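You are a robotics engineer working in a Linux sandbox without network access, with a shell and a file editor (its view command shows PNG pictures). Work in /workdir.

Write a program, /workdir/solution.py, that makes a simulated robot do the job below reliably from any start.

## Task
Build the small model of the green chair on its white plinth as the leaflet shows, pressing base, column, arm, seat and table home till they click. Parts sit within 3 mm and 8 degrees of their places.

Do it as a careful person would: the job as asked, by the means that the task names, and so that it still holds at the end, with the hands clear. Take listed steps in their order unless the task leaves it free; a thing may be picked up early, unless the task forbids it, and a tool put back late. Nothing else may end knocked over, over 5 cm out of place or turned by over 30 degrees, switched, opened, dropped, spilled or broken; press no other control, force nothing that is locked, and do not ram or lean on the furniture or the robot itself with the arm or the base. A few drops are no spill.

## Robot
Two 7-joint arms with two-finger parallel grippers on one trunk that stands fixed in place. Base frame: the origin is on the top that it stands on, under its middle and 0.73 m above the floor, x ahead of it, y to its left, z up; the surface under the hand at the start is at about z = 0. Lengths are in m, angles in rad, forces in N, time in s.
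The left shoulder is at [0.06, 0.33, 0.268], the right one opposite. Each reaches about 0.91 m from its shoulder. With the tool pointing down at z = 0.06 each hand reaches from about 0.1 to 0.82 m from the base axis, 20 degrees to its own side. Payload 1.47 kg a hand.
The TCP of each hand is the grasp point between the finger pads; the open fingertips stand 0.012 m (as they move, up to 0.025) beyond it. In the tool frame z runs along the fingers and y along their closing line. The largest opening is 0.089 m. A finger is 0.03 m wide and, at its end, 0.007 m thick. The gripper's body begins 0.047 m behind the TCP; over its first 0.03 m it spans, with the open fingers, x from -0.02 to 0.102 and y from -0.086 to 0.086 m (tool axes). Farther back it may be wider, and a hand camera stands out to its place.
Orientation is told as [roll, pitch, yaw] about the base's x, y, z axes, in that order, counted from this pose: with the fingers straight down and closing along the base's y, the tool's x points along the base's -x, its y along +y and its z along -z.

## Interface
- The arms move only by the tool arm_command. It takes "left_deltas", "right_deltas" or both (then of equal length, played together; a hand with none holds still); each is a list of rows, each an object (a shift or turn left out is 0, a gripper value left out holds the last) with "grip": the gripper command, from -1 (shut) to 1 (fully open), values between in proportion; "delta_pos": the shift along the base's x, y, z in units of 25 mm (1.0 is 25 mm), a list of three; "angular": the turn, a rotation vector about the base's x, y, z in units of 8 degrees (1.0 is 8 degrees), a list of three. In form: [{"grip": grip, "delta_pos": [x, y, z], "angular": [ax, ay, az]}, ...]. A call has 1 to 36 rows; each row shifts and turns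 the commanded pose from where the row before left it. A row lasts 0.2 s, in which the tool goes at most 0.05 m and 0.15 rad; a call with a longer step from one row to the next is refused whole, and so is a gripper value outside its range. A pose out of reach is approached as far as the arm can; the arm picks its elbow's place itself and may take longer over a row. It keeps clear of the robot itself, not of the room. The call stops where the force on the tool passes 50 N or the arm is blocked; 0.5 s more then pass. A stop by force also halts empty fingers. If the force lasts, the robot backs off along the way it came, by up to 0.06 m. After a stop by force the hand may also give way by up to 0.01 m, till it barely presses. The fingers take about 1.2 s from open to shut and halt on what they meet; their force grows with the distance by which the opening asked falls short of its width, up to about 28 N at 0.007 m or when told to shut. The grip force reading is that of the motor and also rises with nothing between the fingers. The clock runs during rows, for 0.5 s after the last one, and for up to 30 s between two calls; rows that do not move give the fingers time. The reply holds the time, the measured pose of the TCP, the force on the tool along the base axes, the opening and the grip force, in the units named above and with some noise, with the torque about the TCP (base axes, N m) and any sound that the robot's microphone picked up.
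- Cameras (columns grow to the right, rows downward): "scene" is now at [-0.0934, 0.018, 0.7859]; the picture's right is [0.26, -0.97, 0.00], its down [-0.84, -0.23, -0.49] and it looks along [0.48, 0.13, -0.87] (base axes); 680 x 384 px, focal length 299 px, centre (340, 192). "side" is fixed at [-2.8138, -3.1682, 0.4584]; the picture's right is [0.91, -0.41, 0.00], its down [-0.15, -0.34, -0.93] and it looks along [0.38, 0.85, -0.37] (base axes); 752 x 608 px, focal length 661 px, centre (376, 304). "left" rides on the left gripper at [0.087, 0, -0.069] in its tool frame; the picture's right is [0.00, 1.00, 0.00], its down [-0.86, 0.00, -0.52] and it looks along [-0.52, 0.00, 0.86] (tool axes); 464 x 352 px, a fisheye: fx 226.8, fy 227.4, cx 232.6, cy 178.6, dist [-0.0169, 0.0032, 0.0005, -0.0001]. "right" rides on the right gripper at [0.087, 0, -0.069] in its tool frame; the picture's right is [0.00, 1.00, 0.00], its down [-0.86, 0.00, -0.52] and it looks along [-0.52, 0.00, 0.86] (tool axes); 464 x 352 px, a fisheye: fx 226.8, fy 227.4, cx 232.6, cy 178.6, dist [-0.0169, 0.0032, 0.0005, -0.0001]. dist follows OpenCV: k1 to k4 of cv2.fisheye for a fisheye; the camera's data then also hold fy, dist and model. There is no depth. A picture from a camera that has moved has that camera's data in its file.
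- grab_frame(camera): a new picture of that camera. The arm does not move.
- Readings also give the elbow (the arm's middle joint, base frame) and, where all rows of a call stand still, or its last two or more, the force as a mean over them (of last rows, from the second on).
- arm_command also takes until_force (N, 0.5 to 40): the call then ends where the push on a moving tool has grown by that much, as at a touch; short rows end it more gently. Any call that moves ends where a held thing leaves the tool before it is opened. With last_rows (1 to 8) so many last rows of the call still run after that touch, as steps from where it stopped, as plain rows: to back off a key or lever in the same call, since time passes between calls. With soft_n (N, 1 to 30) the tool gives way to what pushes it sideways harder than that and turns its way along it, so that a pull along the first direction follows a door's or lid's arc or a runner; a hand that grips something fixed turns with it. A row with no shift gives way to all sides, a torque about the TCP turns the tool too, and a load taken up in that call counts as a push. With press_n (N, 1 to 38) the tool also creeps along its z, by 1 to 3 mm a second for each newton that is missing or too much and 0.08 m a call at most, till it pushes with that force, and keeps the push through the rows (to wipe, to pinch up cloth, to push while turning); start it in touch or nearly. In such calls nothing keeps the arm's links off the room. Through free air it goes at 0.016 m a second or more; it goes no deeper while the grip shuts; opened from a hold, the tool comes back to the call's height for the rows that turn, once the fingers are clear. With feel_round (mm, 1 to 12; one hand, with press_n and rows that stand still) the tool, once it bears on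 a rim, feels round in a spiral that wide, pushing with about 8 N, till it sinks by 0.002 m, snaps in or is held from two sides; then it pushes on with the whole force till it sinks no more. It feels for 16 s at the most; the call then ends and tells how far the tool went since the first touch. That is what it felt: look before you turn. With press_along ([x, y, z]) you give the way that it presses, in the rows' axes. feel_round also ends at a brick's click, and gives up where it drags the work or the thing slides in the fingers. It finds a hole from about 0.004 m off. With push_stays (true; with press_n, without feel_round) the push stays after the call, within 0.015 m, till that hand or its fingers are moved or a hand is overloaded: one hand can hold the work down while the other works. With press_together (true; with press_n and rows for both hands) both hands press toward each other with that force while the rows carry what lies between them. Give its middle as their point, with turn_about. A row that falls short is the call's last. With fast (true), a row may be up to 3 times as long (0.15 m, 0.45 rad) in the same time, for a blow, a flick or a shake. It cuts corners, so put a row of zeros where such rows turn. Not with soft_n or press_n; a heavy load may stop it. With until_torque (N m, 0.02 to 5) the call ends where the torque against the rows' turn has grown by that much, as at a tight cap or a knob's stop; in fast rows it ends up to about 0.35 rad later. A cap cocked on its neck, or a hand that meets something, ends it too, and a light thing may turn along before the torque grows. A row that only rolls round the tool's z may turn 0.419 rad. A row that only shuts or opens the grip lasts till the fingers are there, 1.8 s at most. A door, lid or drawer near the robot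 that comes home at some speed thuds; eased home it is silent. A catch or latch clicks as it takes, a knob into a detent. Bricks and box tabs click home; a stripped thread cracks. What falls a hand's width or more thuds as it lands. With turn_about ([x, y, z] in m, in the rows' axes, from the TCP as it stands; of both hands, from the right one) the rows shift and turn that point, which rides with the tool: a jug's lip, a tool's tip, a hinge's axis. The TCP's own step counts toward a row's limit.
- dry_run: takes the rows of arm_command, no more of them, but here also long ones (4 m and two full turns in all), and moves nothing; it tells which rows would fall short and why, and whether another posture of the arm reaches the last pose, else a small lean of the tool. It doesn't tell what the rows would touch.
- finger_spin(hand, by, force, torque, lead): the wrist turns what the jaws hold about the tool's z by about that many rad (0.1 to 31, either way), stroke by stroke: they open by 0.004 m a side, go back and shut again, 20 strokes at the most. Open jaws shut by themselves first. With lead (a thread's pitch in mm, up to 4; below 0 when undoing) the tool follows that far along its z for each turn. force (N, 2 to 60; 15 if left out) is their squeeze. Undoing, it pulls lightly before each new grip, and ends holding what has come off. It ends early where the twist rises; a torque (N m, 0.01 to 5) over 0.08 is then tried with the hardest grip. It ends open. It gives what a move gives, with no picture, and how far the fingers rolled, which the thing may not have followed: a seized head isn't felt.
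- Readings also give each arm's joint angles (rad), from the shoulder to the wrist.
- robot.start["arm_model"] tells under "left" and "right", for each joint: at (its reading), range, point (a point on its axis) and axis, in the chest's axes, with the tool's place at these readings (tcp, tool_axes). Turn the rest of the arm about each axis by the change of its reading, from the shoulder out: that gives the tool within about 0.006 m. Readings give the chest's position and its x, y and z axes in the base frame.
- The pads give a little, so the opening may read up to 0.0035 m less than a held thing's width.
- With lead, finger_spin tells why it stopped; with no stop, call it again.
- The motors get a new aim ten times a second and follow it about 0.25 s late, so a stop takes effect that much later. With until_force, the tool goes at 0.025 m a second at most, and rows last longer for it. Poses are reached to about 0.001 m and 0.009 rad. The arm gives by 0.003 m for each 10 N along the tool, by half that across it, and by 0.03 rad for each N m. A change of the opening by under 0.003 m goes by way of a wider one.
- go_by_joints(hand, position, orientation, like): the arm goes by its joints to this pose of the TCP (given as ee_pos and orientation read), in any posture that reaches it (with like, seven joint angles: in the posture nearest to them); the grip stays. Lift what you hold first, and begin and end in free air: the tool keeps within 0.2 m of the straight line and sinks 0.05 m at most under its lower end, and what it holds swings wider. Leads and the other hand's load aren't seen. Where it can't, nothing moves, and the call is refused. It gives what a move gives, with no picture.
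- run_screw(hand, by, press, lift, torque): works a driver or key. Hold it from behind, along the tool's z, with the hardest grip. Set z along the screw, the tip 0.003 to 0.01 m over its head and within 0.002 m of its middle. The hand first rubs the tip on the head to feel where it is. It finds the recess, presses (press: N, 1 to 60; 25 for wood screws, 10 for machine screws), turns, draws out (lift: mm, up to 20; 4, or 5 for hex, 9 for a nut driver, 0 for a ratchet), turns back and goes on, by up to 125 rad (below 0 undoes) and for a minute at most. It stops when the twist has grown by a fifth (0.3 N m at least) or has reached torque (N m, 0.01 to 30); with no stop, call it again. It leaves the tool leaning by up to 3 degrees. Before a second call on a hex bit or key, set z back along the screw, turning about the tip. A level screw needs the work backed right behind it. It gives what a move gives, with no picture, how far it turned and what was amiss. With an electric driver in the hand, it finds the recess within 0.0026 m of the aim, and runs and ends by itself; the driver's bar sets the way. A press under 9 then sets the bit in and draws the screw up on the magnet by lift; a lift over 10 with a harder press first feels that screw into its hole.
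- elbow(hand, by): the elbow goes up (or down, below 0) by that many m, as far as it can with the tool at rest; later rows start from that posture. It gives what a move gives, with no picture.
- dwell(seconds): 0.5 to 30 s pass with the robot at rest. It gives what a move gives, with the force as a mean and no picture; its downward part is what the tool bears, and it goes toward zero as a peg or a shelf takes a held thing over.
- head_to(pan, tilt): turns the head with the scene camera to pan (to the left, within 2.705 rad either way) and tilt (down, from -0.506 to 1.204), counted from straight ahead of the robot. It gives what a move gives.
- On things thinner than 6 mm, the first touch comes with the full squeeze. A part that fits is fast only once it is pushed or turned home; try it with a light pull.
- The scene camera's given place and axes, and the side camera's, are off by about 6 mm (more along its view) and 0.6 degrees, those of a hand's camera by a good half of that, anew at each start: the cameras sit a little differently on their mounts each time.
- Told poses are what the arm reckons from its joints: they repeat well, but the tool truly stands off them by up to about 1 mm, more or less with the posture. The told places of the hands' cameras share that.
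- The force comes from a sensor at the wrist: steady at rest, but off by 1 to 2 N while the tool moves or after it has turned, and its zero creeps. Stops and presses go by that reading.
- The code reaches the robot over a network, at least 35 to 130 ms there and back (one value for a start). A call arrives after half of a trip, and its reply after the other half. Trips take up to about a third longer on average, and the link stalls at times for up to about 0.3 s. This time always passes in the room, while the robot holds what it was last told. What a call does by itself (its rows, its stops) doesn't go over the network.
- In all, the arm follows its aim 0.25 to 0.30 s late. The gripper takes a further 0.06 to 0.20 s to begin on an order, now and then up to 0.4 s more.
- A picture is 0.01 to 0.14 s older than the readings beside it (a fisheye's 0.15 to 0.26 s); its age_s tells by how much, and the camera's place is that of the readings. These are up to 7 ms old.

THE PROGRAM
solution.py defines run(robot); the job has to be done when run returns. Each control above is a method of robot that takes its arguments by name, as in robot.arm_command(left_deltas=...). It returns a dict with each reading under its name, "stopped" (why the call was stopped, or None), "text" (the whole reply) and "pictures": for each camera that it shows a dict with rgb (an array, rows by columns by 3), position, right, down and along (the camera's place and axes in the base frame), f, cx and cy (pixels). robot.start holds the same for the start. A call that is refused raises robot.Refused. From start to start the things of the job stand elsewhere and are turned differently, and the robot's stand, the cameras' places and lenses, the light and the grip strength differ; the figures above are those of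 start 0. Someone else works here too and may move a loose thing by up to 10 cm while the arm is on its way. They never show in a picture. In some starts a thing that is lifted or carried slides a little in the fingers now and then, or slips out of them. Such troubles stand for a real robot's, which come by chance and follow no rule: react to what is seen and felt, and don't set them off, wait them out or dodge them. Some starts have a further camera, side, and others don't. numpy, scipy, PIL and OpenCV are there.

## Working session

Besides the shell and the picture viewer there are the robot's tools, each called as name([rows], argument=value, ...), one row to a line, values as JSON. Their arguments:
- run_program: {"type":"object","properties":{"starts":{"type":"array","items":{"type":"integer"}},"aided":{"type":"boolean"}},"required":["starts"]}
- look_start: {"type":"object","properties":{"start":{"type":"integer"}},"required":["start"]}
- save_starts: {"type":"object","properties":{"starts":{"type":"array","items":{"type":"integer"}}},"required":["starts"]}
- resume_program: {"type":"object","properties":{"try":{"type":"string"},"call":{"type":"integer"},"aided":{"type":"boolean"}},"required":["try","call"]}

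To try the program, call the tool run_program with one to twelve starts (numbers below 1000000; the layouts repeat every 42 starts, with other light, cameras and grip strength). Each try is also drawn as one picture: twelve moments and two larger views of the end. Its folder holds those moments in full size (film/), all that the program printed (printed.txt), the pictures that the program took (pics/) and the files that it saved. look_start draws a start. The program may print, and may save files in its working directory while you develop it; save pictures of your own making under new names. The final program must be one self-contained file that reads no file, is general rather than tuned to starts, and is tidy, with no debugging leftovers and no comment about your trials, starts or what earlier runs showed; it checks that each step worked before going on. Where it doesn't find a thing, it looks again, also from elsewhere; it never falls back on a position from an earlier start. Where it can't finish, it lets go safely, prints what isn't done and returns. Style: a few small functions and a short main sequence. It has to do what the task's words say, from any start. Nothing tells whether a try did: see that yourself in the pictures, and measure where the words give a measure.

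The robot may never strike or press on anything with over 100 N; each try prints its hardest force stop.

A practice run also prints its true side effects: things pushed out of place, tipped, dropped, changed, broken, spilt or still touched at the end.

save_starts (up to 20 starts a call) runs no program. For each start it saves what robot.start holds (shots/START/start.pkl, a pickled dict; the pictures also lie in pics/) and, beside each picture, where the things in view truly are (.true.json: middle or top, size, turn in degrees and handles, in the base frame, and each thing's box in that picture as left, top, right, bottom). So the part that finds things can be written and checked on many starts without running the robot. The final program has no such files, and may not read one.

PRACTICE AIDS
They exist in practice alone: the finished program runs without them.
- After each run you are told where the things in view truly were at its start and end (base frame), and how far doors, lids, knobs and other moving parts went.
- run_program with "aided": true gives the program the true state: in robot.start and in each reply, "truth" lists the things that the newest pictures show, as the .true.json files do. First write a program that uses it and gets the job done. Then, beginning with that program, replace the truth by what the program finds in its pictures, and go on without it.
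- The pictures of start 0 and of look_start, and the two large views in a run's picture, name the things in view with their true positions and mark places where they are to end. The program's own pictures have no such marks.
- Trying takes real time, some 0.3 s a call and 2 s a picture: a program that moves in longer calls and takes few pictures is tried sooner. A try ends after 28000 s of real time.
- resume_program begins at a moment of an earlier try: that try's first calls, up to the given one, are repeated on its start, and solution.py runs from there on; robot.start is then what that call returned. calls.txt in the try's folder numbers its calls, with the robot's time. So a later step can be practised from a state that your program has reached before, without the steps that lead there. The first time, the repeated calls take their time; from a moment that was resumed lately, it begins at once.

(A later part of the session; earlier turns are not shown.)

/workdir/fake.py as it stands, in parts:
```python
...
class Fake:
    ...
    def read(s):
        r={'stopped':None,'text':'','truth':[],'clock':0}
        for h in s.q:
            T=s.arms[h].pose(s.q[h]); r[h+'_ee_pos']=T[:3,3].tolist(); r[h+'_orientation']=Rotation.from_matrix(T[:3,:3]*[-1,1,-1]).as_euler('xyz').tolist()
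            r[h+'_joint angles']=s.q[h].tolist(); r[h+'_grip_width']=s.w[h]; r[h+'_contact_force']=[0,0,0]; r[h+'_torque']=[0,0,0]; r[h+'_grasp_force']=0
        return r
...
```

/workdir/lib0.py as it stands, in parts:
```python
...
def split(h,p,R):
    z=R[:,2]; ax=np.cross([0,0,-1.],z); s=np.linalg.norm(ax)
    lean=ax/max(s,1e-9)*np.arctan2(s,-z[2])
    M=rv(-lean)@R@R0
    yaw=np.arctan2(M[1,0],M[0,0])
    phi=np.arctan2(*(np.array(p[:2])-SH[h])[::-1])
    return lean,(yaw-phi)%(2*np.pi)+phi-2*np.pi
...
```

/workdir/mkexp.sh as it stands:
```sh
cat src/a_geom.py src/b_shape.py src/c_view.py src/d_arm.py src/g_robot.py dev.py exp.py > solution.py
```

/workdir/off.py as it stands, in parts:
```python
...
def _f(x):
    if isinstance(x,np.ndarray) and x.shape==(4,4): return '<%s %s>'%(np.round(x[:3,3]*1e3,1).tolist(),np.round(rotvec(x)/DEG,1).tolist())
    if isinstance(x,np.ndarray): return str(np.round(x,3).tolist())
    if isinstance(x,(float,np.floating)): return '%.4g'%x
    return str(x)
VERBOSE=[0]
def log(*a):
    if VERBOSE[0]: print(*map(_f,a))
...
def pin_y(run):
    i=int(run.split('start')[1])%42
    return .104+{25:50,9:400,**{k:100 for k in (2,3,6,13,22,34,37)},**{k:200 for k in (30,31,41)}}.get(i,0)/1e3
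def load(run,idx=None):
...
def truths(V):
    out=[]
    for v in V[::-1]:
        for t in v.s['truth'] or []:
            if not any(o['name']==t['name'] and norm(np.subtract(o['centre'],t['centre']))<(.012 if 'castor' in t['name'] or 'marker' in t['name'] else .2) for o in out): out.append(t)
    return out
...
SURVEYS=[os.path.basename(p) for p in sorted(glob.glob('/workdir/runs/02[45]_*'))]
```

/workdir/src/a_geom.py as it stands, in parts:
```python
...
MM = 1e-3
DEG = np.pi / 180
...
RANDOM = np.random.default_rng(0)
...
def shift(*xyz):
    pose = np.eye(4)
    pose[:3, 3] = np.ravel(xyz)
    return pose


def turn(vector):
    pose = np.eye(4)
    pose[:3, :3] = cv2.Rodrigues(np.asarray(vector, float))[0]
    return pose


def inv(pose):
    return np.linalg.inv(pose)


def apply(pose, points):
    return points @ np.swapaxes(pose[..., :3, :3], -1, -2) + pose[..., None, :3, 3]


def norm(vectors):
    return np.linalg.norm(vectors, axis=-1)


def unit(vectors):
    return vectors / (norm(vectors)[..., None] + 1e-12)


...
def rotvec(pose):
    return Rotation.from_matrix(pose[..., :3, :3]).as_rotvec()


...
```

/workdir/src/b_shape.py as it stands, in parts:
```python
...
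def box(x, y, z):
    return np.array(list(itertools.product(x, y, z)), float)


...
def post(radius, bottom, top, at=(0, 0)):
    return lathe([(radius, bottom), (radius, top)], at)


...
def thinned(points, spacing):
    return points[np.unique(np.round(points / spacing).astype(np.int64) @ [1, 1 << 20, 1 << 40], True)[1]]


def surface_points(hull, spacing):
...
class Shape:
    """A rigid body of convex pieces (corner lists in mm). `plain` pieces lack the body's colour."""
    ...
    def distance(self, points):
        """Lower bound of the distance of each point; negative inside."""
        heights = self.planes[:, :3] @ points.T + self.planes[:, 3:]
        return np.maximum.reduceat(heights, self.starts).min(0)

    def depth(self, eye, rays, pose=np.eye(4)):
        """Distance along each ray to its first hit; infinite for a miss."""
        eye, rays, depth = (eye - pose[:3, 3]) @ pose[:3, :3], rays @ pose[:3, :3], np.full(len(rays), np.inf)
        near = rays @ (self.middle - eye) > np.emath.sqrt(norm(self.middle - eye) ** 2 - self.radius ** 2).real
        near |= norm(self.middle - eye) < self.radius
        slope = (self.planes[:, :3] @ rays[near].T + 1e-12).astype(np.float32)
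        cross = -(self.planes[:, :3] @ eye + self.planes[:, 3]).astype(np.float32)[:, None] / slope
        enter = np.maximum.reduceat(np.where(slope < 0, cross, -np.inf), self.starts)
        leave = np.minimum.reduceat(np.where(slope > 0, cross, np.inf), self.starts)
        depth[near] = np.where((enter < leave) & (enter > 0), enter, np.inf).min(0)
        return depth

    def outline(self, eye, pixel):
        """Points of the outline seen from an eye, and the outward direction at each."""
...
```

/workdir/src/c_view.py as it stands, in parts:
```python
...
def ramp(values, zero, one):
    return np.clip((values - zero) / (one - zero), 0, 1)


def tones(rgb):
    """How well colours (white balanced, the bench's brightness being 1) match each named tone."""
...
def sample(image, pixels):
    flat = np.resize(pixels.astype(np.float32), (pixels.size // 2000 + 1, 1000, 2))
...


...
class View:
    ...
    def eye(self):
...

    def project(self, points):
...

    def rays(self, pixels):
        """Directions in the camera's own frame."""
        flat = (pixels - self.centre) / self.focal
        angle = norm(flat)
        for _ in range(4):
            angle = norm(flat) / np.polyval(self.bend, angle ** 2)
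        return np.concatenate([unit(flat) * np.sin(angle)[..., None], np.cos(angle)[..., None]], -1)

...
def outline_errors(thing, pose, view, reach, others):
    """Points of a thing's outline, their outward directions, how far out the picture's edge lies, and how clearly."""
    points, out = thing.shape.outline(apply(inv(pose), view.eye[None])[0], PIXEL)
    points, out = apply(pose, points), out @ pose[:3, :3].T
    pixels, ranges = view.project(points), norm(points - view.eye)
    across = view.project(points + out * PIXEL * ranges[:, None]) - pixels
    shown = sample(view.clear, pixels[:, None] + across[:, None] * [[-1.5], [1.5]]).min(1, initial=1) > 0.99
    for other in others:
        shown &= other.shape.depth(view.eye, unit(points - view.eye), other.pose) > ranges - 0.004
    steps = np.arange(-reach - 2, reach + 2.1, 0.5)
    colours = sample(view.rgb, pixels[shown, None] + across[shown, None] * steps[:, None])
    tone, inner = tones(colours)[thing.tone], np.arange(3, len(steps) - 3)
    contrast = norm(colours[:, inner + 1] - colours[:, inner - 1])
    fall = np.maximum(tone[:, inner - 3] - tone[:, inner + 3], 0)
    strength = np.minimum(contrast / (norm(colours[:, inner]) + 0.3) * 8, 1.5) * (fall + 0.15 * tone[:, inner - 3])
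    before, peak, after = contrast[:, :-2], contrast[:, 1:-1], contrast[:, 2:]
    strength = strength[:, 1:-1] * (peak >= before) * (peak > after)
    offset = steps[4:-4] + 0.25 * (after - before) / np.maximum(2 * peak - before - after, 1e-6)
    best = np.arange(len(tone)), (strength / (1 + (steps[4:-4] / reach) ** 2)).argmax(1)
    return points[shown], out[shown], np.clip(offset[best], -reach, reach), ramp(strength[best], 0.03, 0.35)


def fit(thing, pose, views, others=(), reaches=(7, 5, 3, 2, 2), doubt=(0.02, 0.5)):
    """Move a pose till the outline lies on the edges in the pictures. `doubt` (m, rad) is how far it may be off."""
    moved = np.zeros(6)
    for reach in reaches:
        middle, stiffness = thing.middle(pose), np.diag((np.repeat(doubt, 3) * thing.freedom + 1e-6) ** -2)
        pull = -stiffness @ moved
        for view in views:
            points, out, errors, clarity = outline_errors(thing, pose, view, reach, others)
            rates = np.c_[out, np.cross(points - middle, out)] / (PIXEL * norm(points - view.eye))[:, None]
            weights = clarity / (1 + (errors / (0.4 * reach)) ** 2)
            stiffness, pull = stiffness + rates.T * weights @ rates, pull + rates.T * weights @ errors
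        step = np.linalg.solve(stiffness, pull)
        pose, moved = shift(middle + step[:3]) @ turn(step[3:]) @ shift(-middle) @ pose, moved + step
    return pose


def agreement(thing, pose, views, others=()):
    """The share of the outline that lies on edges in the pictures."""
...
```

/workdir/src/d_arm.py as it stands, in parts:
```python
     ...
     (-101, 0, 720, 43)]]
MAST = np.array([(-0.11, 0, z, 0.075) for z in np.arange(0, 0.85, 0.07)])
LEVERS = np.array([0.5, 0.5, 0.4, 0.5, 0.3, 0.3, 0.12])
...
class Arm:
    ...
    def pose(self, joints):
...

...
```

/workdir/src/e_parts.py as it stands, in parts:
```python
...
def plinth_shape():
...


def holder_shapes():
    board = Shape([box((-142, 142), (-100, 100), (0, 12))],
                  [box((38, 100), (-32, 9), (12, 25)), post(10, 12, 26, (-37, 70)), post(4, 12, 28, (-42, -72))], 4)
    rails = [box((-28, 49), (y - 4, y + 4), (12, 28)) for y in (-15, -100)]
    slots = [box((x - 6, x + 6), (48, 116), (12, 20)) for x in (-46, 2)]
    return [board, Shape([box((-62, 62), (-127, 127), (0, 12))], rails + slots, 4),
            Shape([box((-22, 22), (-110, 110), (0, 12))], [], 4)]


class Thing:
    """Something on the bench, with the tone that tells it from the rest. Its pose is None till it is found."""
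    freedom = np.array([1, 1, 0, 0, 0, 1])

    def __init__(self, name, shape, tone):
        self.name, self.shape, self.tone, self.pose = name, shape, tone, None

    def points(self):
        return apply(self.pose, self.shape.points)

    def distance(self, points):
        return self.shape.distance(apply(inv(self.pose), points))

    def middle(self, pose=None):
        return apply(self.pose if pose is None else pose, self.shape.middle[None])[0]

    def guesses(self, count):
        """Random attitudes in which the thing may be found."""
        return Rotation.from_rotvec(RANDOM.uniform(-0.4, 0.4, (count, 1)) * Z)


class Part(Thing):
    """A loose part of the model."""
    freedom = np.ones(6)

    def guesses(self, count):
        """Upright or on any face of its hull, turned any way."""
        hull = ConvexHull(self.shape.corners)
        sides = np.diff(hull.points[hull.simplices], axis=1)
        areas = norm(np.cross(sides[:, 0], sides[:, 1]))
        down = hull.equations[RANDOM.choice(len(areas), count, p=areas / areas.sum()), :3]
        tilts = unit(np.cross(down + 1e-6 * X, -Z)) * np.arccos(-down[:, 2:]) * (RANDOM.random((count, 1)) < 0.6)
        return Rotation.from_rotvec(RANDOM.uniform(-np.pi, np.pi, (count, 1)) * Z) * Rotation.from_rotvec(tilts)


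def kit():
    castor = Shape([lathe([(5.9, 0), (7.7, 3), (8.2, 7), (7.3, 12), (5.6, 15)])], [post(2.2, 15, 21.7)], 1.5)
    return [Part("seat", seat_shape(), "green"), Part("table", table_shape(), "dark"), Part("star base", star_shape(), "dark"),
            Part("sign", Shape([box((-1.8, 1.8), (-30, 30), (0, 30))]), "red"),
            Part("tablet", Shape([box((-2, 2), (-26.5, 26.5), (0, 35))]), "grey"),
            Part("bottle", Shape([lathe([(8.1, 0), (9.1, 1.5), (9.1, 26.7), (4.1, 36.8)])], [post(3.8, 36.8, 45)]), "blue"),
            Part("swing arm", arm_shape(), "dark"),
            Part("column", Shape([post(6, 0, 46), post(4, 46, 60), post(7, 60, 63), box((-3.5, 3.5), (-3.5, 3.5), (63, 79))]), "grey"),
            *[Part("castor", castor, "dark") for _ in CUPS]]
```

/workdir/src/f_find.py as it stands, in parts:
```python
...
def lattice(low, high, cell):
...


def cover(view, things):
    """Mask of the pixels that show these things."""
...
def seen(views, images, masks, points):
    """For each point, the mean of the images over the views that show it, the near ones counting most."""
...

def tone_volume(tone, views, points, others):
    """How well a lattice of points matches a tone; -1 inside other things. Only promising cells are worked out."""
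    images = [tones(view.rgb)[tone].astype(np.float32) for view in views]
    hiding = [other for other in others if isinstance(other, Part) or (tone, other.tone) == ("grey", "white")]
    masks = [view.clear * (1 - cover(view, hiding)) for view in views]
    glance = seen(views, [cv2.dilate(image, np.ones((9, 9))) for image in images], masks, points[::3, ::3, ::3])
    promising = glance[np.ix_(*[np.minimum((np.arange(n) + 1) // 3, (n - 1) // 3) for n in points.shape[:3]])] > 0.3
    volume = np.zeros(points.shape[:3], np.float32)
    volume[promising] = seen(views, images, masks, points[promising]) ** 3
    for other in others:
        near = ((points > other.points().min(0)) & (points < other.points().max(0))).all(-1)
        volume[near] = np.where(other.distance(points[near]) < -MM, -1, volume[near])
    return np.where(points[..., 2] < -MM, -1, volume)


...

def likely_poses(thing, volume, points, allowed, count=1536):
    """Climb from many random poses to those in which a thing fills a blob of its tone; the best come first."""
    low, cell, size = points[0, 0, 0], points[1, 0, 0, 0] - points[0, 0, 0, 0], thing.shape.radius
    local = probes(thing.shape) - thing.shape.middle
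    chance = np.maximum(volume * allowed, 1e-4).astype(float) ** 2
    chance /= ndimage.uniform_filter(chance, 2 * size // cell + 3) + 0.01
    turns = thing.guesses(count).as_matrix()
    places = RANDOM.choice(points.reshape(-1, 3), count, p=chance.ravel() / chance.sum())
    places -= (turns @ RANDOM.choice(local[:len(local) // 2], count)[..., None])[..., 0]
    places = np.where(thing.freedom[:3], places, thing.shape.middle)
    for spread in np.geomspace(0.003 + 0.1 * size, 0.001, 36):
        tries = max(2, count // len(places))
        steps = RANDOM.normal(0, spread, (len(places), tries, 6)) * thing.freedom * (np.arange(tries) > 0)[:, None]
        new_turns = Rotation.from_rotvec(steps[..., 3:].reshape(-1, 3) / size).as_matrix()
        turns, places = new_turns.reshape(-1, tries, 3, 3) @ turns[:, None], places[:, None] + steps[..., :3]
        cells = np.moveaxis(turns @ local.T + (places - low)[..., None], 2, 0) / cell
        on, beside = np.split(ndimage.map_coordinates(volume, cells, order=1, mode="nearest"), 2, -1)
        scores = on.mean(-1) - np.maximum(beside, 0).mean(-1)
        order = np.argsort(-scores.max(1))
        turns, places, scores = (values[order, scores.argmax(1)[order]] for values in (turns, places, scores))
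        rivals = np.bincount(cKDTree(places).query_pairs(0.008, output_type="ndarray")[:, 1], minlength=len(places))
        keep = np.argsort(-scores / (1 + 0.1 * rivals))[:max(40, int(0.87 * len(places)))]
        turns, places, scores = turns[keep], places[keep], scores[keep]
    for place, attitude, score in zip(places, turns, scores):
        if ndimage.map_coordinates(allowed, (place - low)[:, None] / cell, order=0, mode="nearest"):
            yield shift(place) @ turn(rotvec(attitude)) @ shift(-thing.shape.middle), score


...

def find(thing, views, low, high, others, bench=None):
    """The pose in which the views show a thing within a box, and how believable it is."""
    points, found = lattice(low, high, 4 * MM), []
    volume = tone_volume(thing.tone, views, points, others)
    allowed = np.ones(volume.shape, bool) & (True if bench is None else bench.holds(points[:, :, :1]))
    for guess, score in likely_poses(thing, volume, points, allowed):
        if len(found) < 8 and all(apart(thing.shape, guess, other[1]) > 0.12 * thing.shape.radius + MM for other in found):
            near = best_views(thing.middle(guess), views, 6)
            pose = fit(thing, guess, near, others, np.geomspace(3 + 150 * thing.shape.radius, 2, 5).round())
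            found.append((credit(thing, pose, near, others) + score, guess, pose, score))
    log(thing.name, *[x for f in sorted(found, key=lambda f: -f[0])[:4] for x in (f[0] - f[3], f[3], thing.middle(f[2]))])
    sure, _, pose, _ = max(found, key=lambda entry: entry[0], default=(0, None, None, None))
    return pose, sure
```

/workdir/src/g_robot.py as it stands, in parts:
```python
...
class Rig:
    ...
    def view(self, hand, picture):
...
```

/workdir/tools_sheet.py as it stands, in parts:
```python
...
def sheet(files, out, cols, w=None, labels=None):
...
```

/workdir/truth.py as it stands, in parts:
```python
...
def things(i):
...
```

View /workdir/tmp/s.png

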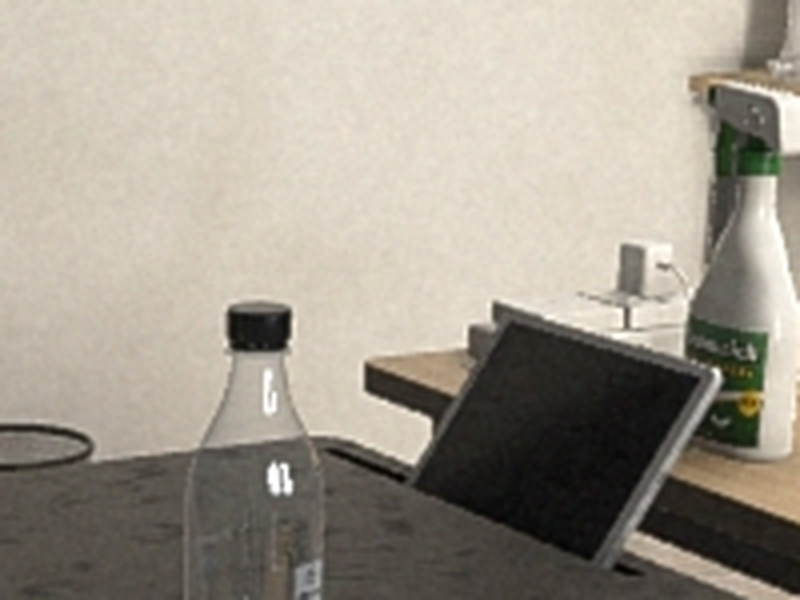

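```bash
cd /workdir; python - <<'E'
p='src/d_arm.py'; s=open(p).read()
s=s.replace("MAST = np.array([(-0.11, 0, z, 0.075) for z in np.arange(0, 0.85, 0.07)])","MAST = np.array([(-0.01, 0, z, 0.06 if z < 0.13 else 0.04) for z in np.arange(0, 0.75, 0.04)] + [(-0.06, 0, 0.78, 0.11)])")
open(p,'w').write(s)
p='src/e_parts.py'; s=open(p).read()
s+='''

def fixtures():
    leaflet = Shape([[(x, y, 2 * x) for x in (0, 25) for y in (-210, 210)] + [(25, 0, 0)]],
                    [[(x, y, z) for x, z in [(0, 0), (135, 266), (195, 0)] for y in (-210, 210)]], 10)
    return [Thing("leaflet", leaflet, "white"),
            *[Thing(name, shape, "oak") for name, shape in zip(("parts board", "table rest", "strip"), holder_shapes())]]
'''
open(p,'w').write(s)
p='src/f_find.py'; s=open(p).read()
s=s.replace(", bench=None):","):").replace("    allowed = np.ones(volume.shape, bool) & (True if bench is None else bench.holds(points[:, :, :1]))\n","").replace(", allowed, count",", count").replace("volume, points, allowed)","volume, points)").replace("volume * allowed","volume")
s=s.replace('''        if ndimage.map_coordinates(allowed, (place - low)[:, None] / cell, order=0, mode="nearest"):
            yield''','''        yield''').replace('order=1, mode="nearest")','order=1, mode="nearest")')
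s=s.replace("    return np.where(points[..., 2] < -MM, -1, volume)","    volume[[0, -1]] = volume[:, [0, -1]] = 0\n    return np.where(points[..., 2] < -MM, -1, volume)")
s+='''

def find_walls(views):
    """Planes along the far and the left edge of the bench's wooden top."""
    cells = lattice((0.1, -0.7, 0), (1.1, 1.2, 0), 5 * MM)[:, :, 0]
    wood = seen(views, [tones(view.rgb)["wood"] for view in views], [view.clear for view in views], cells) > 0.5
    patches = ndimage.label(ndimage.binary_opening(wood, np.ones((7, 7))))[0]
    large = (patches > 0) & (np.bincount(patches.ravel())[patches] > 600)
    far, left = cells[large.sum(1) > 15, 0, 0].max(), cells[0, large.sum(0) > 25, 1].max()
    return np.array([[-1, 0, 0, far - 0.005], [0, -1, 0, left - 0.005]])


def find_clutter(views, low, high, known):
    """Tall things that are no part of the kit: no view shows the bench or a known thing through them."""
    points = lattice((*low[:2], 0.06), (*high[:2], 0.3), 8 * MM)
    images = [(1 - tones(view.rgb)["wood"]) * (1 - cover(view, known)) for view in views]
    solid = np.ones(points.shape[:3], bool)
    for level in range(points.shape[2]):
        below = solid[..., level].copy()
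        solid[below, level:] = seen(views, images, [view.clear for view in views], points[below, level])[:, None] > 0.85
    patches, count = ndimage.label(solid[..., 0], np.ones((3, 3)))
    for patch in range(1, count + 1):
        cloud = points[solid & (patches == patch)[..., None]]
        if cloud[:, 2].max() > 0.1:
            corners = (np.r_[cloud, cloud * (X + Y)][:, None] / MM + box((-9, 9), (-9, 9), [9])).reshape(-1, 3)
            yield Thing("clutter", Shape([corners[ConvexHull(corners).vertices]], spacing=8), None, np.eye(4))
'''
open(p,'w').write(s)
p='src/e_parts.py'; s=open(p).read()
s=s.replace("def __init__(self, name, shape, tone):\n        self.name, self.shape, self.tone, self.pose = name, shape, tone, None","def __init__(self, name, shape, tone, pose=None):\n        self.name, self.shape, self.tone, self.pose = name, shape, tone, pose")
open(p,'w').write(s)
E
cat > tfind.py <<'E'
from off import *
def tilt(T): return round(np.arccos(np.clip(T[2,2],-1,1))/DEG)
VERBOSE[0]='-v' in sys.argv
for run in [a for a in sys.argv[1:] if a!='-v'] or SURVEYS:
    rig,V=load(run); y=pin_y(run); TR=truths(V); found=[]; out=[]; t0=time.time()
    W=find_walls(V); out.append(str(((np.r_[find_walls(V[:4])[:,3],W[:,3]]-[0,y,0,y])*1e3).round()))
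    low,high=np.array((.04,y-.45,-.004)),np.r_[W[:,3],.104]
    for p in [Thing('plinth',plinth_shape(),'white')]+kit()[:3]+fixtures()+[None]+kit()[3:]:
        t=time.time()
        if p is None:
            C=list(find_clutter(V,low-.12*Y,high-.05,found)); found+=C
            out.append(str([(np.r_[c.middle()[:2]-[0,y],np.ptp(c.shape.corners,axis=0)]*1e3).astype(int).tolist() for c in C])); log(time.time()-t); continue
        lo,hi=(low,high+Z*.05*(p.name=='seat')) if isinstance(p,Part) else ((*low[:2],.01),(*high[:2],.01))
        p.pose,s=find(p,V,lo,hi,found)
        if p.pose is None: out.append(p.name+' NONE'); continue
        found.append(p)
        c=[t_ for t_ in TR if t_['name'].endswith(p.name)] or [dict(centre=[.404,y,.02] if p.name=='plinth' else p.middle(),tilt=0)]
        c=min(c,key=lambda c:norm(c['centre']-p.middle())); e=(p.middle()-c['centre'])*1e3
        if p.name=='star base': e=np.array([norm((p.pose[:3,3]-c['centre'])[:2])*1e3-7.7,0,e[2]])
        tt=tilt(p.pose) if p.name!='sign' else min(tilt(p.pose),180-tilt(p.pose))
        out.append('%s %.1f%s'%(p.name[:3]+p.name[-1],s,'' if norm(e)<4.5 and abs(tt-c['tilt'])<(20 if p.name=='castor' else 8) else '%s t%d/%d'%(e.round().astype(int).tolist(),tt,c['tilt'])))
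        log(time.time()-t)
    print(run,round(time.time()-t0),' | '.join(out),flush=True)
E
python -m cProfile -o tmp/prof tfind.py 024_start5; python -c "
import pstats; pstats.Stats('tmp/prof').sort_stats('cumtime').print_stats(22)" | cut -c1-140 | tail -24
```

```text
024_start5 80 [735. 381. 735. 381.] | plih 1.3 | seat 1.3 | tabe 1.4 | stae 1.5 | leat 1.5 | pard 0.5[-18, 3, 0] t0/0 | tabt 0.9 | strp 1.1 | [[247, -481, 81, 82, 188], [368, -558, 146, 42, 260], [339, -505, 25, 33, 172], [339, -445, 25, 25, 132], [552, -558, 226, 42, 188]] | sign 1.2 | tabt 1.3 | bote 1.1 | swim 1.3 | coln 0.8[383, -757, -19] t47/0 | casr 1.1[383, 106, 24] t94/0 | casr 1.0[132, -143, 7] t86/0 | casr 1.3[0, -3, -5] t118/0 | casr 1.2[0, -4, -2] t92/0 | casr 0.6[109, -148, 16] t43/0
    549/1    0.008    0.000   82.864   82.864 {built-in method builtins.exec}
        1    0.011    0.011   82.864   82.864 tfind.py:1(<module>)
       18    0.017    0.001   78.127    4.340 /workdir/src/f_find.py:99(find)
       18    4.089    0.227   39.840    2.213 /workdir/src/f_find.py:31(tone_volume)
     5016    1.949    0.000   20.284    0.004 /workdir/src/c_view.py:139(outline_errors)
       69    5.401    0.078   18.990    0.275 /workdir/src/f_find.py:21(seen)
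      141    0.212    0.002   18.031    0.128 /workdir/src/c_view.py:161(fit)
      738    2.557    0.003   15.902    0.022 /workdir/src/f_find.py:55(likely_poses)
    67932    5.781    0.000   13.325    0.000 /workdir/src/b_shape.py:73(depth)
    53890    6.723    0.000   12.072    0.000 /workdir/src/c_view.py:77(project)
      648   11.517    0.018   11.517    0.018 {built-in method scipy.ndimage._nd_image.geometric_transform}
     5232    0.701    0.000    8.595    0.002 /workdir/src/b_shape.py:85(outline)
   499428    7.125    0.000    7.125    0.000 {method 'reduce' of 'numpy.ufunc' objects}
      456    0.415    0.001    6.820    0.015 /workdir/src/f_find.py:9(cover)
   138358    6.445    0.000    6.445    0.000 {method 'reduceat' of 'numpy.ufunc' objects}
     1798    0.031    0.000    6.305    0.004 /workdir/src/e_parts.py:74(distance)
     2494    3.976    0.002    6.185    0.002 /workdir/src/b_shape.py:68(distance)
      139    0.004    0.000    3.333    0.024 /workdir/src/f_find.py:92(credit)
    15006    0.121    0.000    3.323    0.000 /workdir/src/c_view.py:32(sample)
   146693    2.944    0.000    3.258    0.000 /workdir/src/a_geom.py:42(apply)
      139    0.008    0.000    3.156    0.023 /workdir/src/c_view.py:177(agreement)
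```

```bash
cd /workdir; cat > tmp/a.py <<'E'
import sys; sys.path.insert(0,'.')
from off import *
ims=[];A=[];B=[];FS=[]
for run in ['024_start5','024_start9','025_start25','025_start36','024_start10','025_start39']:
    rig,V=load(run); y=pin_y(run); P=lattice((.06,y-.45,.012),(.7,y+.37,.012),.003)[::-1,::-1,0]
    m=[v.clear*(tones(v.rgb)['wood']>.5) for v in V]; L=[np.log(v.rgb+.06) for v in V]
    one=seen(V,m,m,P); F=np.dstack([seen(V,[f(l) for l in L],m,P) for f in (lambda l:l[...,0]-l[...,1],lambda l:l[...,2]-l[...,1],lambda l:l[...,1])])/np.maximum(one,.01)[...,None]; FS.append((F,one))
    t=[t for t in truths(V) if t['name'].endswith('board')]
    if t:
        Q=apply(inv(shift(t[0]['centre'])@turn(Z*(t[0]['yaw']+90)*DEG)),P); ins=(abs(Q[...,0])<.135)&(abs(Q[...,1])<.095)&(one>.99)
        out=((P[...,0]<.14)|((P[...,0]>.36)&(abs(P[...,1]-y+.25)<.12)))&(one>.99); A.append(F[ins]);B.append(F[out]); print(run,F[ins].mean(0).round(3).tolist(),F[out].mean(0).round(3).tolist())
A=np.concatenate(A);B=np.concatenate(B); w=np.linalg.solve(np.cov(A.T)+np.cov(B.T),A.mean(0)-B.mean(0)); w/=w[0]; print(w.round(3).tolist(),(A@w).mean(),(A@w).std(),(B@w).mean(),(B@w).std())
for F,one in FS: d=F@w; ims.append(Image.fromarray(cv2.resize((ramp(d-np.median(d[one>.99]),-.02,.06)*255).astype(np.uint8),None,fx=1.5,fy=1.5)).convert('RGB'))
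sheet(ims,'tmp/s.png',3)
E
python tmp/a.py
```

```text
024_start5 [0.198, -0.301, -0.069] [0.136, -0.188, 0.069]
024_start9 [0.183, -0.295, -0.041] [0.118, -0.17, 0.123]
025_start25 [0.198, -0.29, -0.037] [0.134, -0.202, 0.032]
025_start36 [0.198, -0.301, -0.107] [0.134, -0.191, 0.079]
024_start10 [0.203, -0.3, -0.136] [0.137, -0.172, 0.103]
025_start39 [0.195, -0.307, -0.072] [0.129, -0.177, 0.085]
[1.0, -0.878, 0.104] 0.4499208467223257 0.033377605616218824 0.3010786540537342 0.024602046911014384
```

View /workdir/tmp/s.png

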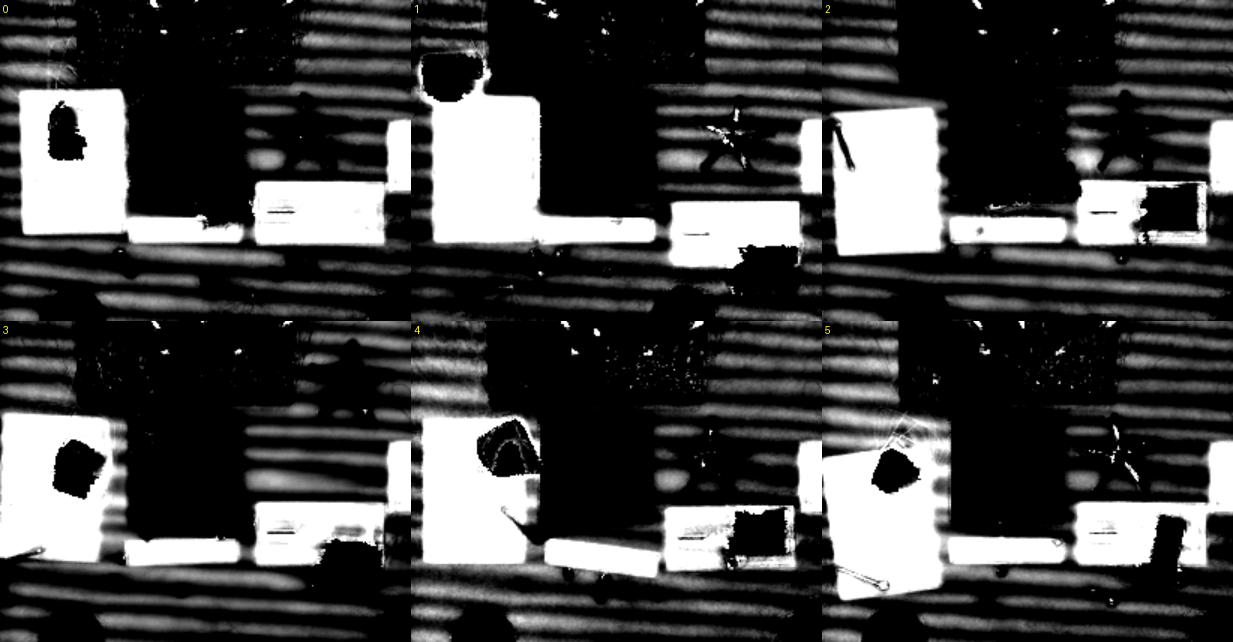

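```bash
cd /workdir; python - <<'E'
p='src/f_find.py'; s=open(p).read()
a=s.index('def tone_volume'); b=s.index('def find_walls')
tail=s[b:]
s=s[:a]+tail+'''

def find_fixture(thing, views, low, high, others):
    """The pose of something that lies flat on the bench, facing the robot: its tone inside, another round it."""
    cells, reach = lattice((*low[:2], 0.0119), (*high[:2], 0.0119), 2 * MM)[:, :, 0], 0.24
    votes = [np.where(cover(view, others), -1, 2 * match[thing.tone] - match["wood"] - match["white"])
             for view in views for match in [tones(view.rgb)]]
    votes, best = seen(views, votes, [view.clear for view in views], cells), []
    offsets = lattice((-reach, -reach, 0.0119), (reach, reach, 0.0119), 2 * MM)[:, :, 0]
    inside, near = (Shape([thing.shape.hulls[0].points / MM]).distance(offsets) < gap for gap in (0, 10 * MM))
    ring = near & (thing.shape.distance(offsets) > 0)
    for yaw in range(-20, 21):
        kernel = ndimage.rotate(inside / inside.sum() - 0.7 * ring / ring.sum(), yaw, reshape=False, order=1)
        scores = cv2.filter2D(votes, -1, kernel, borderType=cv2.BORDER_REPLICATE)
        best.append((scores.max(), scores.argmax(), yaw))
    score, cell, yaw = max(best)
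    return shift(cells.reshape(-1, 3)[cell] * (X + Y)) @ turn(Z * yaw * DEG), score


def probes(shape, count=60):
    """Points on a shape, and points just beside it."""
    faces = np.concatenate([surface_points(hull, shape.spacing) for hull in shape.hulls[:shape.coloured]])
    eyes = shape.middle + unit(RANDOM.normal(size=(12, 3)))
    beside = np.concatenate([point + out * 7 * MM for point, out in (shape.outline(eye, MM) for eye in eyes)])
    return np.r_[RANDOM.choice(thinned(faces, shape.spacing), count), RANDOM.choice(beside, count)]


def apart(shape, pose, other):
    """How far two poses of a shape differ, turns that map it onto itself not counting."""
    return shape.distance(apply(inv(pose) @ other, shape.corners)).max()


def credit(thing, pose, views, others):
    """How believable a pose is: its outline is seen, and the thing neither hovers nor sinks into anything."""
    points = apply(pose, thing.shape.corners)
    gap = min([points[:, 2].min()] + [other.distance(points).min() for other in others])
    return agreement(thing, pose, views, others) - 0.3 * ramp(abs(gap), 2 * MM, 8 * MM)


class Search:
    """Looks for parts within a box, from what a set of views shows there besides the known things."""

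    def __init__(self, views, low, high, known):
        self.views, self.points, self.known = views, lattice(low, high, 4 * MM), list(known)
        self.masks = [view.clear * (1 - cover(view, [t for t in known if isinstance(t, Part)])) for view in views]
        self.taken, self.volumes = self.points[..., 2] < -MM, {}
        for thing in known:
            self.exclude(thing, -MM)

    def exclude(self, thing, margin):
        corners = apply(thing.pose, thing.shape.corners)
        near = ((self.points > corners.min(0) - margin) & (self.points < corners.max(0) + margin)).all(-1)
        self.taken[near] |= thing.distance(self.points[near]) < margin

    def volume(self, tone):
        """How well each cell matches a tone. Only cells that look promising at a glance are worked out."""
        if tone not in self.volumes:
            images = [tones(view.rgb)[tone].astype(np.float32) for view in self.views]
            spread = [cv2.dilate(image, np.ones((9, 9))) for image in images]
            glance = seen(self.views, spread, self.masks, self.points[::3, ::3, ::3]) > 0.45
            promising = glance[np.ix_(*[np.minimum(np.arange(1, n + 1), n - 1) // 3 for n in self.taken.shape])]
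            self.volumes[tone], promising = np.zeros(self.taken.shape, np.float32), promising & ~self.taken
            self.volumes[tone][promising] = seen(self.views, images, self.masks, self.points[promising]) ** 3
        return np.where(self.taken, -0.5, self.volumes[tone])

    def likely_poses(self, part, count=768):
        """Climb from many random poses to those in which a part fills a blob of its tone; the best come first."""
        volume, low, size = self.volume(part.tone), self.points[0, 0, 0], part.shape.radius
        local = probes(part.shape) - part.shape.middle
        blob = np.maximum(volume, 0).astype(float)
        width = int(size / 0.003) + 2
        chance = (np.maximum(blob - ndimage.grey_opening(blob.max(2), width)[..., None], 0) + 1e-3) ** 2
        chance /= ndimage.uniform_filter(chance, width) + 0.003
        turns = part.guesses(count).as_matrix()
        places = RANDOM.choice(self.points.reshape(-1, 3), count, p=chance.ravel() / chance.sum())
        places -= (turns @ RANDOM.choice(local[:len(local) // 2], count)[..., None])[..., 0]
        for spread in np.geomspace(0.002 + 0.1 * size, 0.001, int(16 + 250 * size)):
            tries = max(2, count // len(places))
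            steps = RANDOM.normal(0, spread, (len(places), tries, 6)) * (np.arange(tries) > 0)[:, None]
            swings = Rotation.from_rotvec(steps[..., 3:].reshape(-1, 3) / (size + 0.02)).as_matrix()
            turns, places = swings.reshape(-1, tries, 3, 3) @ turns[:, None], places[:, None] + steps[..., :3]
            cells = np.moveaxis(turns @ local.T + (places - low)[..., None], 2, 0) / (4 * MM)
            on, beside = np.split(ndimage.map_coordinates(volume, cells, order=1, mode="nearest"), 2, -1)
            scores = on.mean(-1) - np.maximum(beside, 0).mean(-1)
            order = np.argsort(-scores.max(1))
            turns, places, scores = (values[order, scores.argmax(1)[order]] for values in (turns, places, scores))
            rivals = np.bincount(cKDTree(places).query_pairs(0.008, output_type="ndarray")[:, 1], minlength=len(places))
            keep = np.argsort(-scores / (1 + 0.1 * rivals))[:max(40, int(0.85 * len(places)))]
            turns, places, scores = turns[keep], places[keep], scores[keep]
        return [(shift(place) @ turn(rotvec(attitude)) @ shift(-part.shape.middle), score)
                for place, attitude, score in zip(places, turns, scores)]

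    def find(self, part):
        """The pose in which the views show a part, and how believable it is."""
        found = []
        for guess, score in self.likely_poses(part):
            if len(found) < 8 and all(apart(part.shape, guess, f[1]) > 0.12 * part.shape.radius + MM for f in found):
                middle = part.middle(guess)
                views = sorted(self.views, key=lambda view: norm(middle - view.eye) / (view.shows(middle) + 0.1))[:6]
                pose = fit(part, guess, views, self.known, np.geomspace(3 + 150 * part.shape.radius, 2, 5).round())
                found.append((credit(part, pose, views, self.known) + score, guess, pose, score))
        log(part.name, *[x for f in sorted(found, key=lambda f: -f[0])[:3] for x in (f[0] - f[3], f[3], part.middle(f[2]))])
        sure, _, pose, _ = max(found, key=lambda entry: entry[0])
        return pose, sure
'''
open(p,'w').write(s)
p='src/c_view.py'; s=open(p).read()
s=s.replace("np.diag((np.repeat(doubt, 3) * thing.freedom + 1e-6) ** -2)","np.diag(np.repeat(doubt, 6 // len(doubt)) ** -2.0)")
s=s.replace('''    def rays(self''','''    def shows(self, points):
        return sample(self.clear, self.project(np.atleast_2d(points))).mean()

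    def rays(self''',1)
s=s.replace('''    for other in others:
        shown &=''','''    for other in others:
        shown &=''')
open(p,'w').write(s)
p='src/b_shape.py'; s=open(p).read()
s=s.replace('''        heights = self.planes[:, :3] @ points.T + self.planes[:, 3:]
        return np.maximum.reduceat(heights, self.starts).min(0)''','''        flat = points.reshape(-1, 3).T
        heights = [(planes[:, :3] @ flat + planes[:, 3:]).max(0) for planes in np.split(self.planes, self.starts[1:])]
        return np.min(heights, 0).reshape(points.shape[:-1])''')
s=s.replace('''        slope = (self.planes''','''        if not near.any():
            return depth
        slope = (self.planes''')
open(p,'w').write(s)
p='src/e_parts.py'; s=open(p).read()
a=s.index('\n    def guesses(self, count):\n        """Random'); b=s.index('\n\nclass Part'); s=s[:a]+s[b:]
s=s.replace("    freedom = np.array([1, 1, 0, 0, 0, 1])\n","").replace("    freedom = np.ones(6)\n","")
s=s.replace("post(10, 12, 26, (-37, 70)), ","*[box((-47, -27), y, (12, 26)) for y in ((59, 61), (79, 81))], ")
s=s.replace("[box((x - 6, x + 6), (48, 116), (12, 20)) for x in (-46, 2)]","[box((x - 1, x + 1), (48, 116), (12, 20)) for x in (-52, -40, -4, 8)]")
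s=s.replace('''Shape([post(6, 0, 46), post(4, 46, 60), post(7, 60, 63), box((-3.5, 3.5), (-3.5, 3.5), (63, 79))]), "grey")''','''Shape([post(6, 0, 46)], [post(4, 46, 60), post(7, 60, 63), box((-3.5, 3.5), (-3.5, 3.5), (63, 79))]), "dark")''')
open(p,'w').write(s)
s=open('tfind.py').read()
s=s.replace("+kit()[:3]+fixtures()+[None]","+fixtures()+kit()[:3]+[None]").replace("found+=C","found+=C; S=Search(V,low,high,found)")
s=s.replace('''        lo,hi=(low,high+Z*.05*(p.name=='seat')) if isinstance(p,Part) else ((*low[:2],.01),(*high[:2],.01))
        p.pose,s=find(p,V,lo,hi,found)''','''        if p.name=='seat': S=Search(V,low,high+Z*.05,found)
        if p.name=='plinth': q,s=find_fixture(p,V[:4],(.1,-.5),W[:,3],[]); out.append('p0 %.2f %s'%(s,((q[:2,3]-[.41,y])*1e3).round()))
        if isinstance(p,Part): p.pose,s=S.find(p); S.exclude(p,.005); S.known.append(p)
        else: p.pose,s=find_fixture(p,V,low,high-X*.03,found)
        if p.name=='plinth': p.pose=fit(p,p.pose,V,reaches=(3,2,2),doubt=(.01,.01,1e-6,1e-6,1e-6,.1)); out.append(_f(shift(-.41,-y,0)@p.pose))''').replace("from off import *","from off import *\nfrom off import _f")
s=s.replace("out.append(str([(np.r_[c.middle()[:2]-[0,y],np.ptp(c.shape.corners,axis=0)]*1e3).astype(int).tolist() for c in C]))","out.append(str([len(C)]+[(np.r_[c.middle()[:2]-[0,y],np.ptp(c.shape.corners,axis=0)]*1e3).astype(int).tolist() for c in C if c.shape.corners[:,1].max()>y-.42]))")
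open('tfind.py','w').write(s)
E
export OMP_NUM_THREADS=1 OPENBLAS_NUM_THREADS=1; (python tfind.py 024_start5 024_start9 024_start10 &  python tfind.py 024_start24 025_start13 025_start15; wait)
```

```text
024_start5 43 [735. 381. 735. 381.] | p0 0.94 [4. 2.] | <[0.0, -0.5, 0.0] [-0.0, 0.0, -0.0]> | plih 0.9 | leat 1.1[-9, -24, 0] t0/0 | pard 0.7[-1, -10, 0] t0/0 | tabt 0.8[2, 8, 0] t0/0 | strp 0.8[3, 8, -1] t0/0 | seat 1.5 | tabe 1.4 | stae 1.6 | [5] | sign 1.4 | tabt 0.8[47, 190, -3] t47/0 | bote 1.1 | swim 0.6[17, -4, -4] t27/2 | coln 0.8[-188, -479, -11] t3/0 | casr 1.2[-2, 3, -6] t124/0 | casr 1.2[2, -5, -3] t101/0 | casr 1.3 | casr 0.8[135, -144, 15] t108/0 | casr 1.2
024_start24 44 [735. 381. 730. 381.] | p0 0.72 [-24.  -6.] | <[-0.2, -0.2, 0.0] [0.0, 0.0, 0.0]> | plih 0.7 | leat 1.1[-8, -2, 0] t0/0 | pard 0.8[3, 4, 0] t0/0 | tabt 0.4[7, 18, 0] t0/0 | strp 0.8[5, 6, -1] t0/0 | seat 1.7 | tabe 1.4 | stae 1.4 | [5] | sign 1.3 | tabt 1.0[221, 135, -12] t73/0 | bote 1.2 | swim 0.9[-18, 26, 32] t24/88 | coln 0.8[-14, -201, -13] t10/0 | casr 1.3 | casr 1.2[-4, 1, -2] t94/0 | casr 1.2 | casr 1.1[0, -4, -3] t91/0 | casr 1.0[44, 36, 3] t128/0
024_start9 36 [735. 381. 735. 381.] | p0 0.93 [4. 8.] | <[-0.3, 0.2, 0.0] [-0.0, 0.0, -0.1]> | plih 0.9 | leat 1.2[-9, -6, 0] t0/0 | pard 0.8[-8, -2, 0] t0/0 | tabt 0.8[6, 4, 0] t0/0 | strp 0.9[5, -6, -1] t0/0 | seat 1.4 | tabe 1.6 | stae 1.5 | [5] | sign 1.4 | tabt 1.5 | bote 1.4 | swim 0.6 | coln 0.6[-46, -367, -22] t76/0 | casr 1.1 | casr 1.2 | casr 1.2 | casr 1.1 | casr 0.6[287, -108, 17] t96/14
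025_start13 43 [735. 381. 735. 381.] | p0 1.06 [ 2. -6.] | <[0.5, -2.0, -0.0] [-0.0, 0.0, -0.1]> | plih 1.0 | leat 1.2[-7, -2, 0] t0/0 | pard 0.7[4, 5, 0] t0/0 | tabt 0.7[6, 5, 0] t0/0 | strp 0.9[5, -4, -1] t0/0 | seat 1.6 | tabe 1.7 | stae 1.5 | [5] | sign 1.5 | tabt 1.4 | bote 1.1 | swim 1.1 | coln 0.8[-39, -390, -14] t21/0 | casr 1.3 | casr 1.2[3, 2, -2] t100/0 | casr 1.2 | casr 1.2[3, -4, 0] t53/0 | casr 0.9[-73, 16, 1] t92/90
024_start10 36 [735. 386. 735. 381.] | p0 1.08 [ 2. -2.] | <[-0.3, -0.2, -0.0] [0.0, 0.0, 0.0]> | plih 1.1 | leat 1.2[-7, 0, 0] t0/0 | pard 0.6[-21, 5, 0] t0/0 | tabt 0.4[-31, 283, 0] t0/0 | strp 0.5[89, -225, -1] t0/0 | seat 1.7 | tabe 1.3 | stae 1.5 | [5] | sign 1.2 | tabt 1.1 | bote 1.2 | swim 0.7[-80, -47, -11] t84/76 | coln 0.9[-1, -129, -25] t78/0 | casr 1.4 | casr 1.4 | casr 1.3 | casr 0.9[6, 2, 0] t107/90 | casr 0.9
025_start15 36 [735. 381. 735. 381.] | p0 0.81 [230. -72.] | <[233.6, 155.3, 0.0] [-0.0, 0.0, 3.6]> | plih 0.7[234, 155, 0] t0/0 | leat 0.8[-8, -125, 0] t0/0 | pard 0.9[3, 5, 0] t0/0 | tabt 0.5[-45, 280, 0] t0/0 | strp 0.5[83, -220, -1] t0/0 | seat 1.3 | tabe 1.2 | stae 1.2 | [4] | sign 1.2 | tabt 0.9[37, 183, -21] t81/0 | bote 1.0 | swim 1.1 | coln 0.6[88, -230, -19] t91/0 | casr 1.0[0, -2, -6] t138/0 | casr 1.0[197, 66, -9] t115/0 | casr 0.7[75, -12, 1] t9/0 | casr 0.7[177, 53, -17] t108/0 | casr 1.0[0, 1, -2] t25/0
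```

```bash
cd /workdir; cat > tmp/a.py <<'E'
import sys; sys.path.insert(0,'.')
from off import *
ims=[]
for run in ['024_start10','025_start15']:
    rig,V=load(run); y=pin_y(run); P=lattice((.06,y-.45,.012),(.7,y+.37,.012),.002)[::-1,::-1,0]
    f=lambda a: Image.fromarray(cv2.resize((a.clip(0,1)*255).astype(np.uint8),None,fx=1.25,fy=1.25)).convert('RGB')
    for tone,U in (('oak',V),('white',V)):
        ims.append(f(seen(U,[2*m[tone]-m['wood']-m['white'] for v in U for m in [tones(v.rgb)]],[v.clear for v in U],P)/2+.5))
    ims.append(f(Search(V,(.06,y-.45,0),(.7,y+.37,.1),[]).volume('dark').max(2)[::-1,::-1].repeat(2,0).repeat(2,1)))
sheet(ims,'tmp/s.png',3)
E
python tmp/a.py
```

```text
(no output)
```

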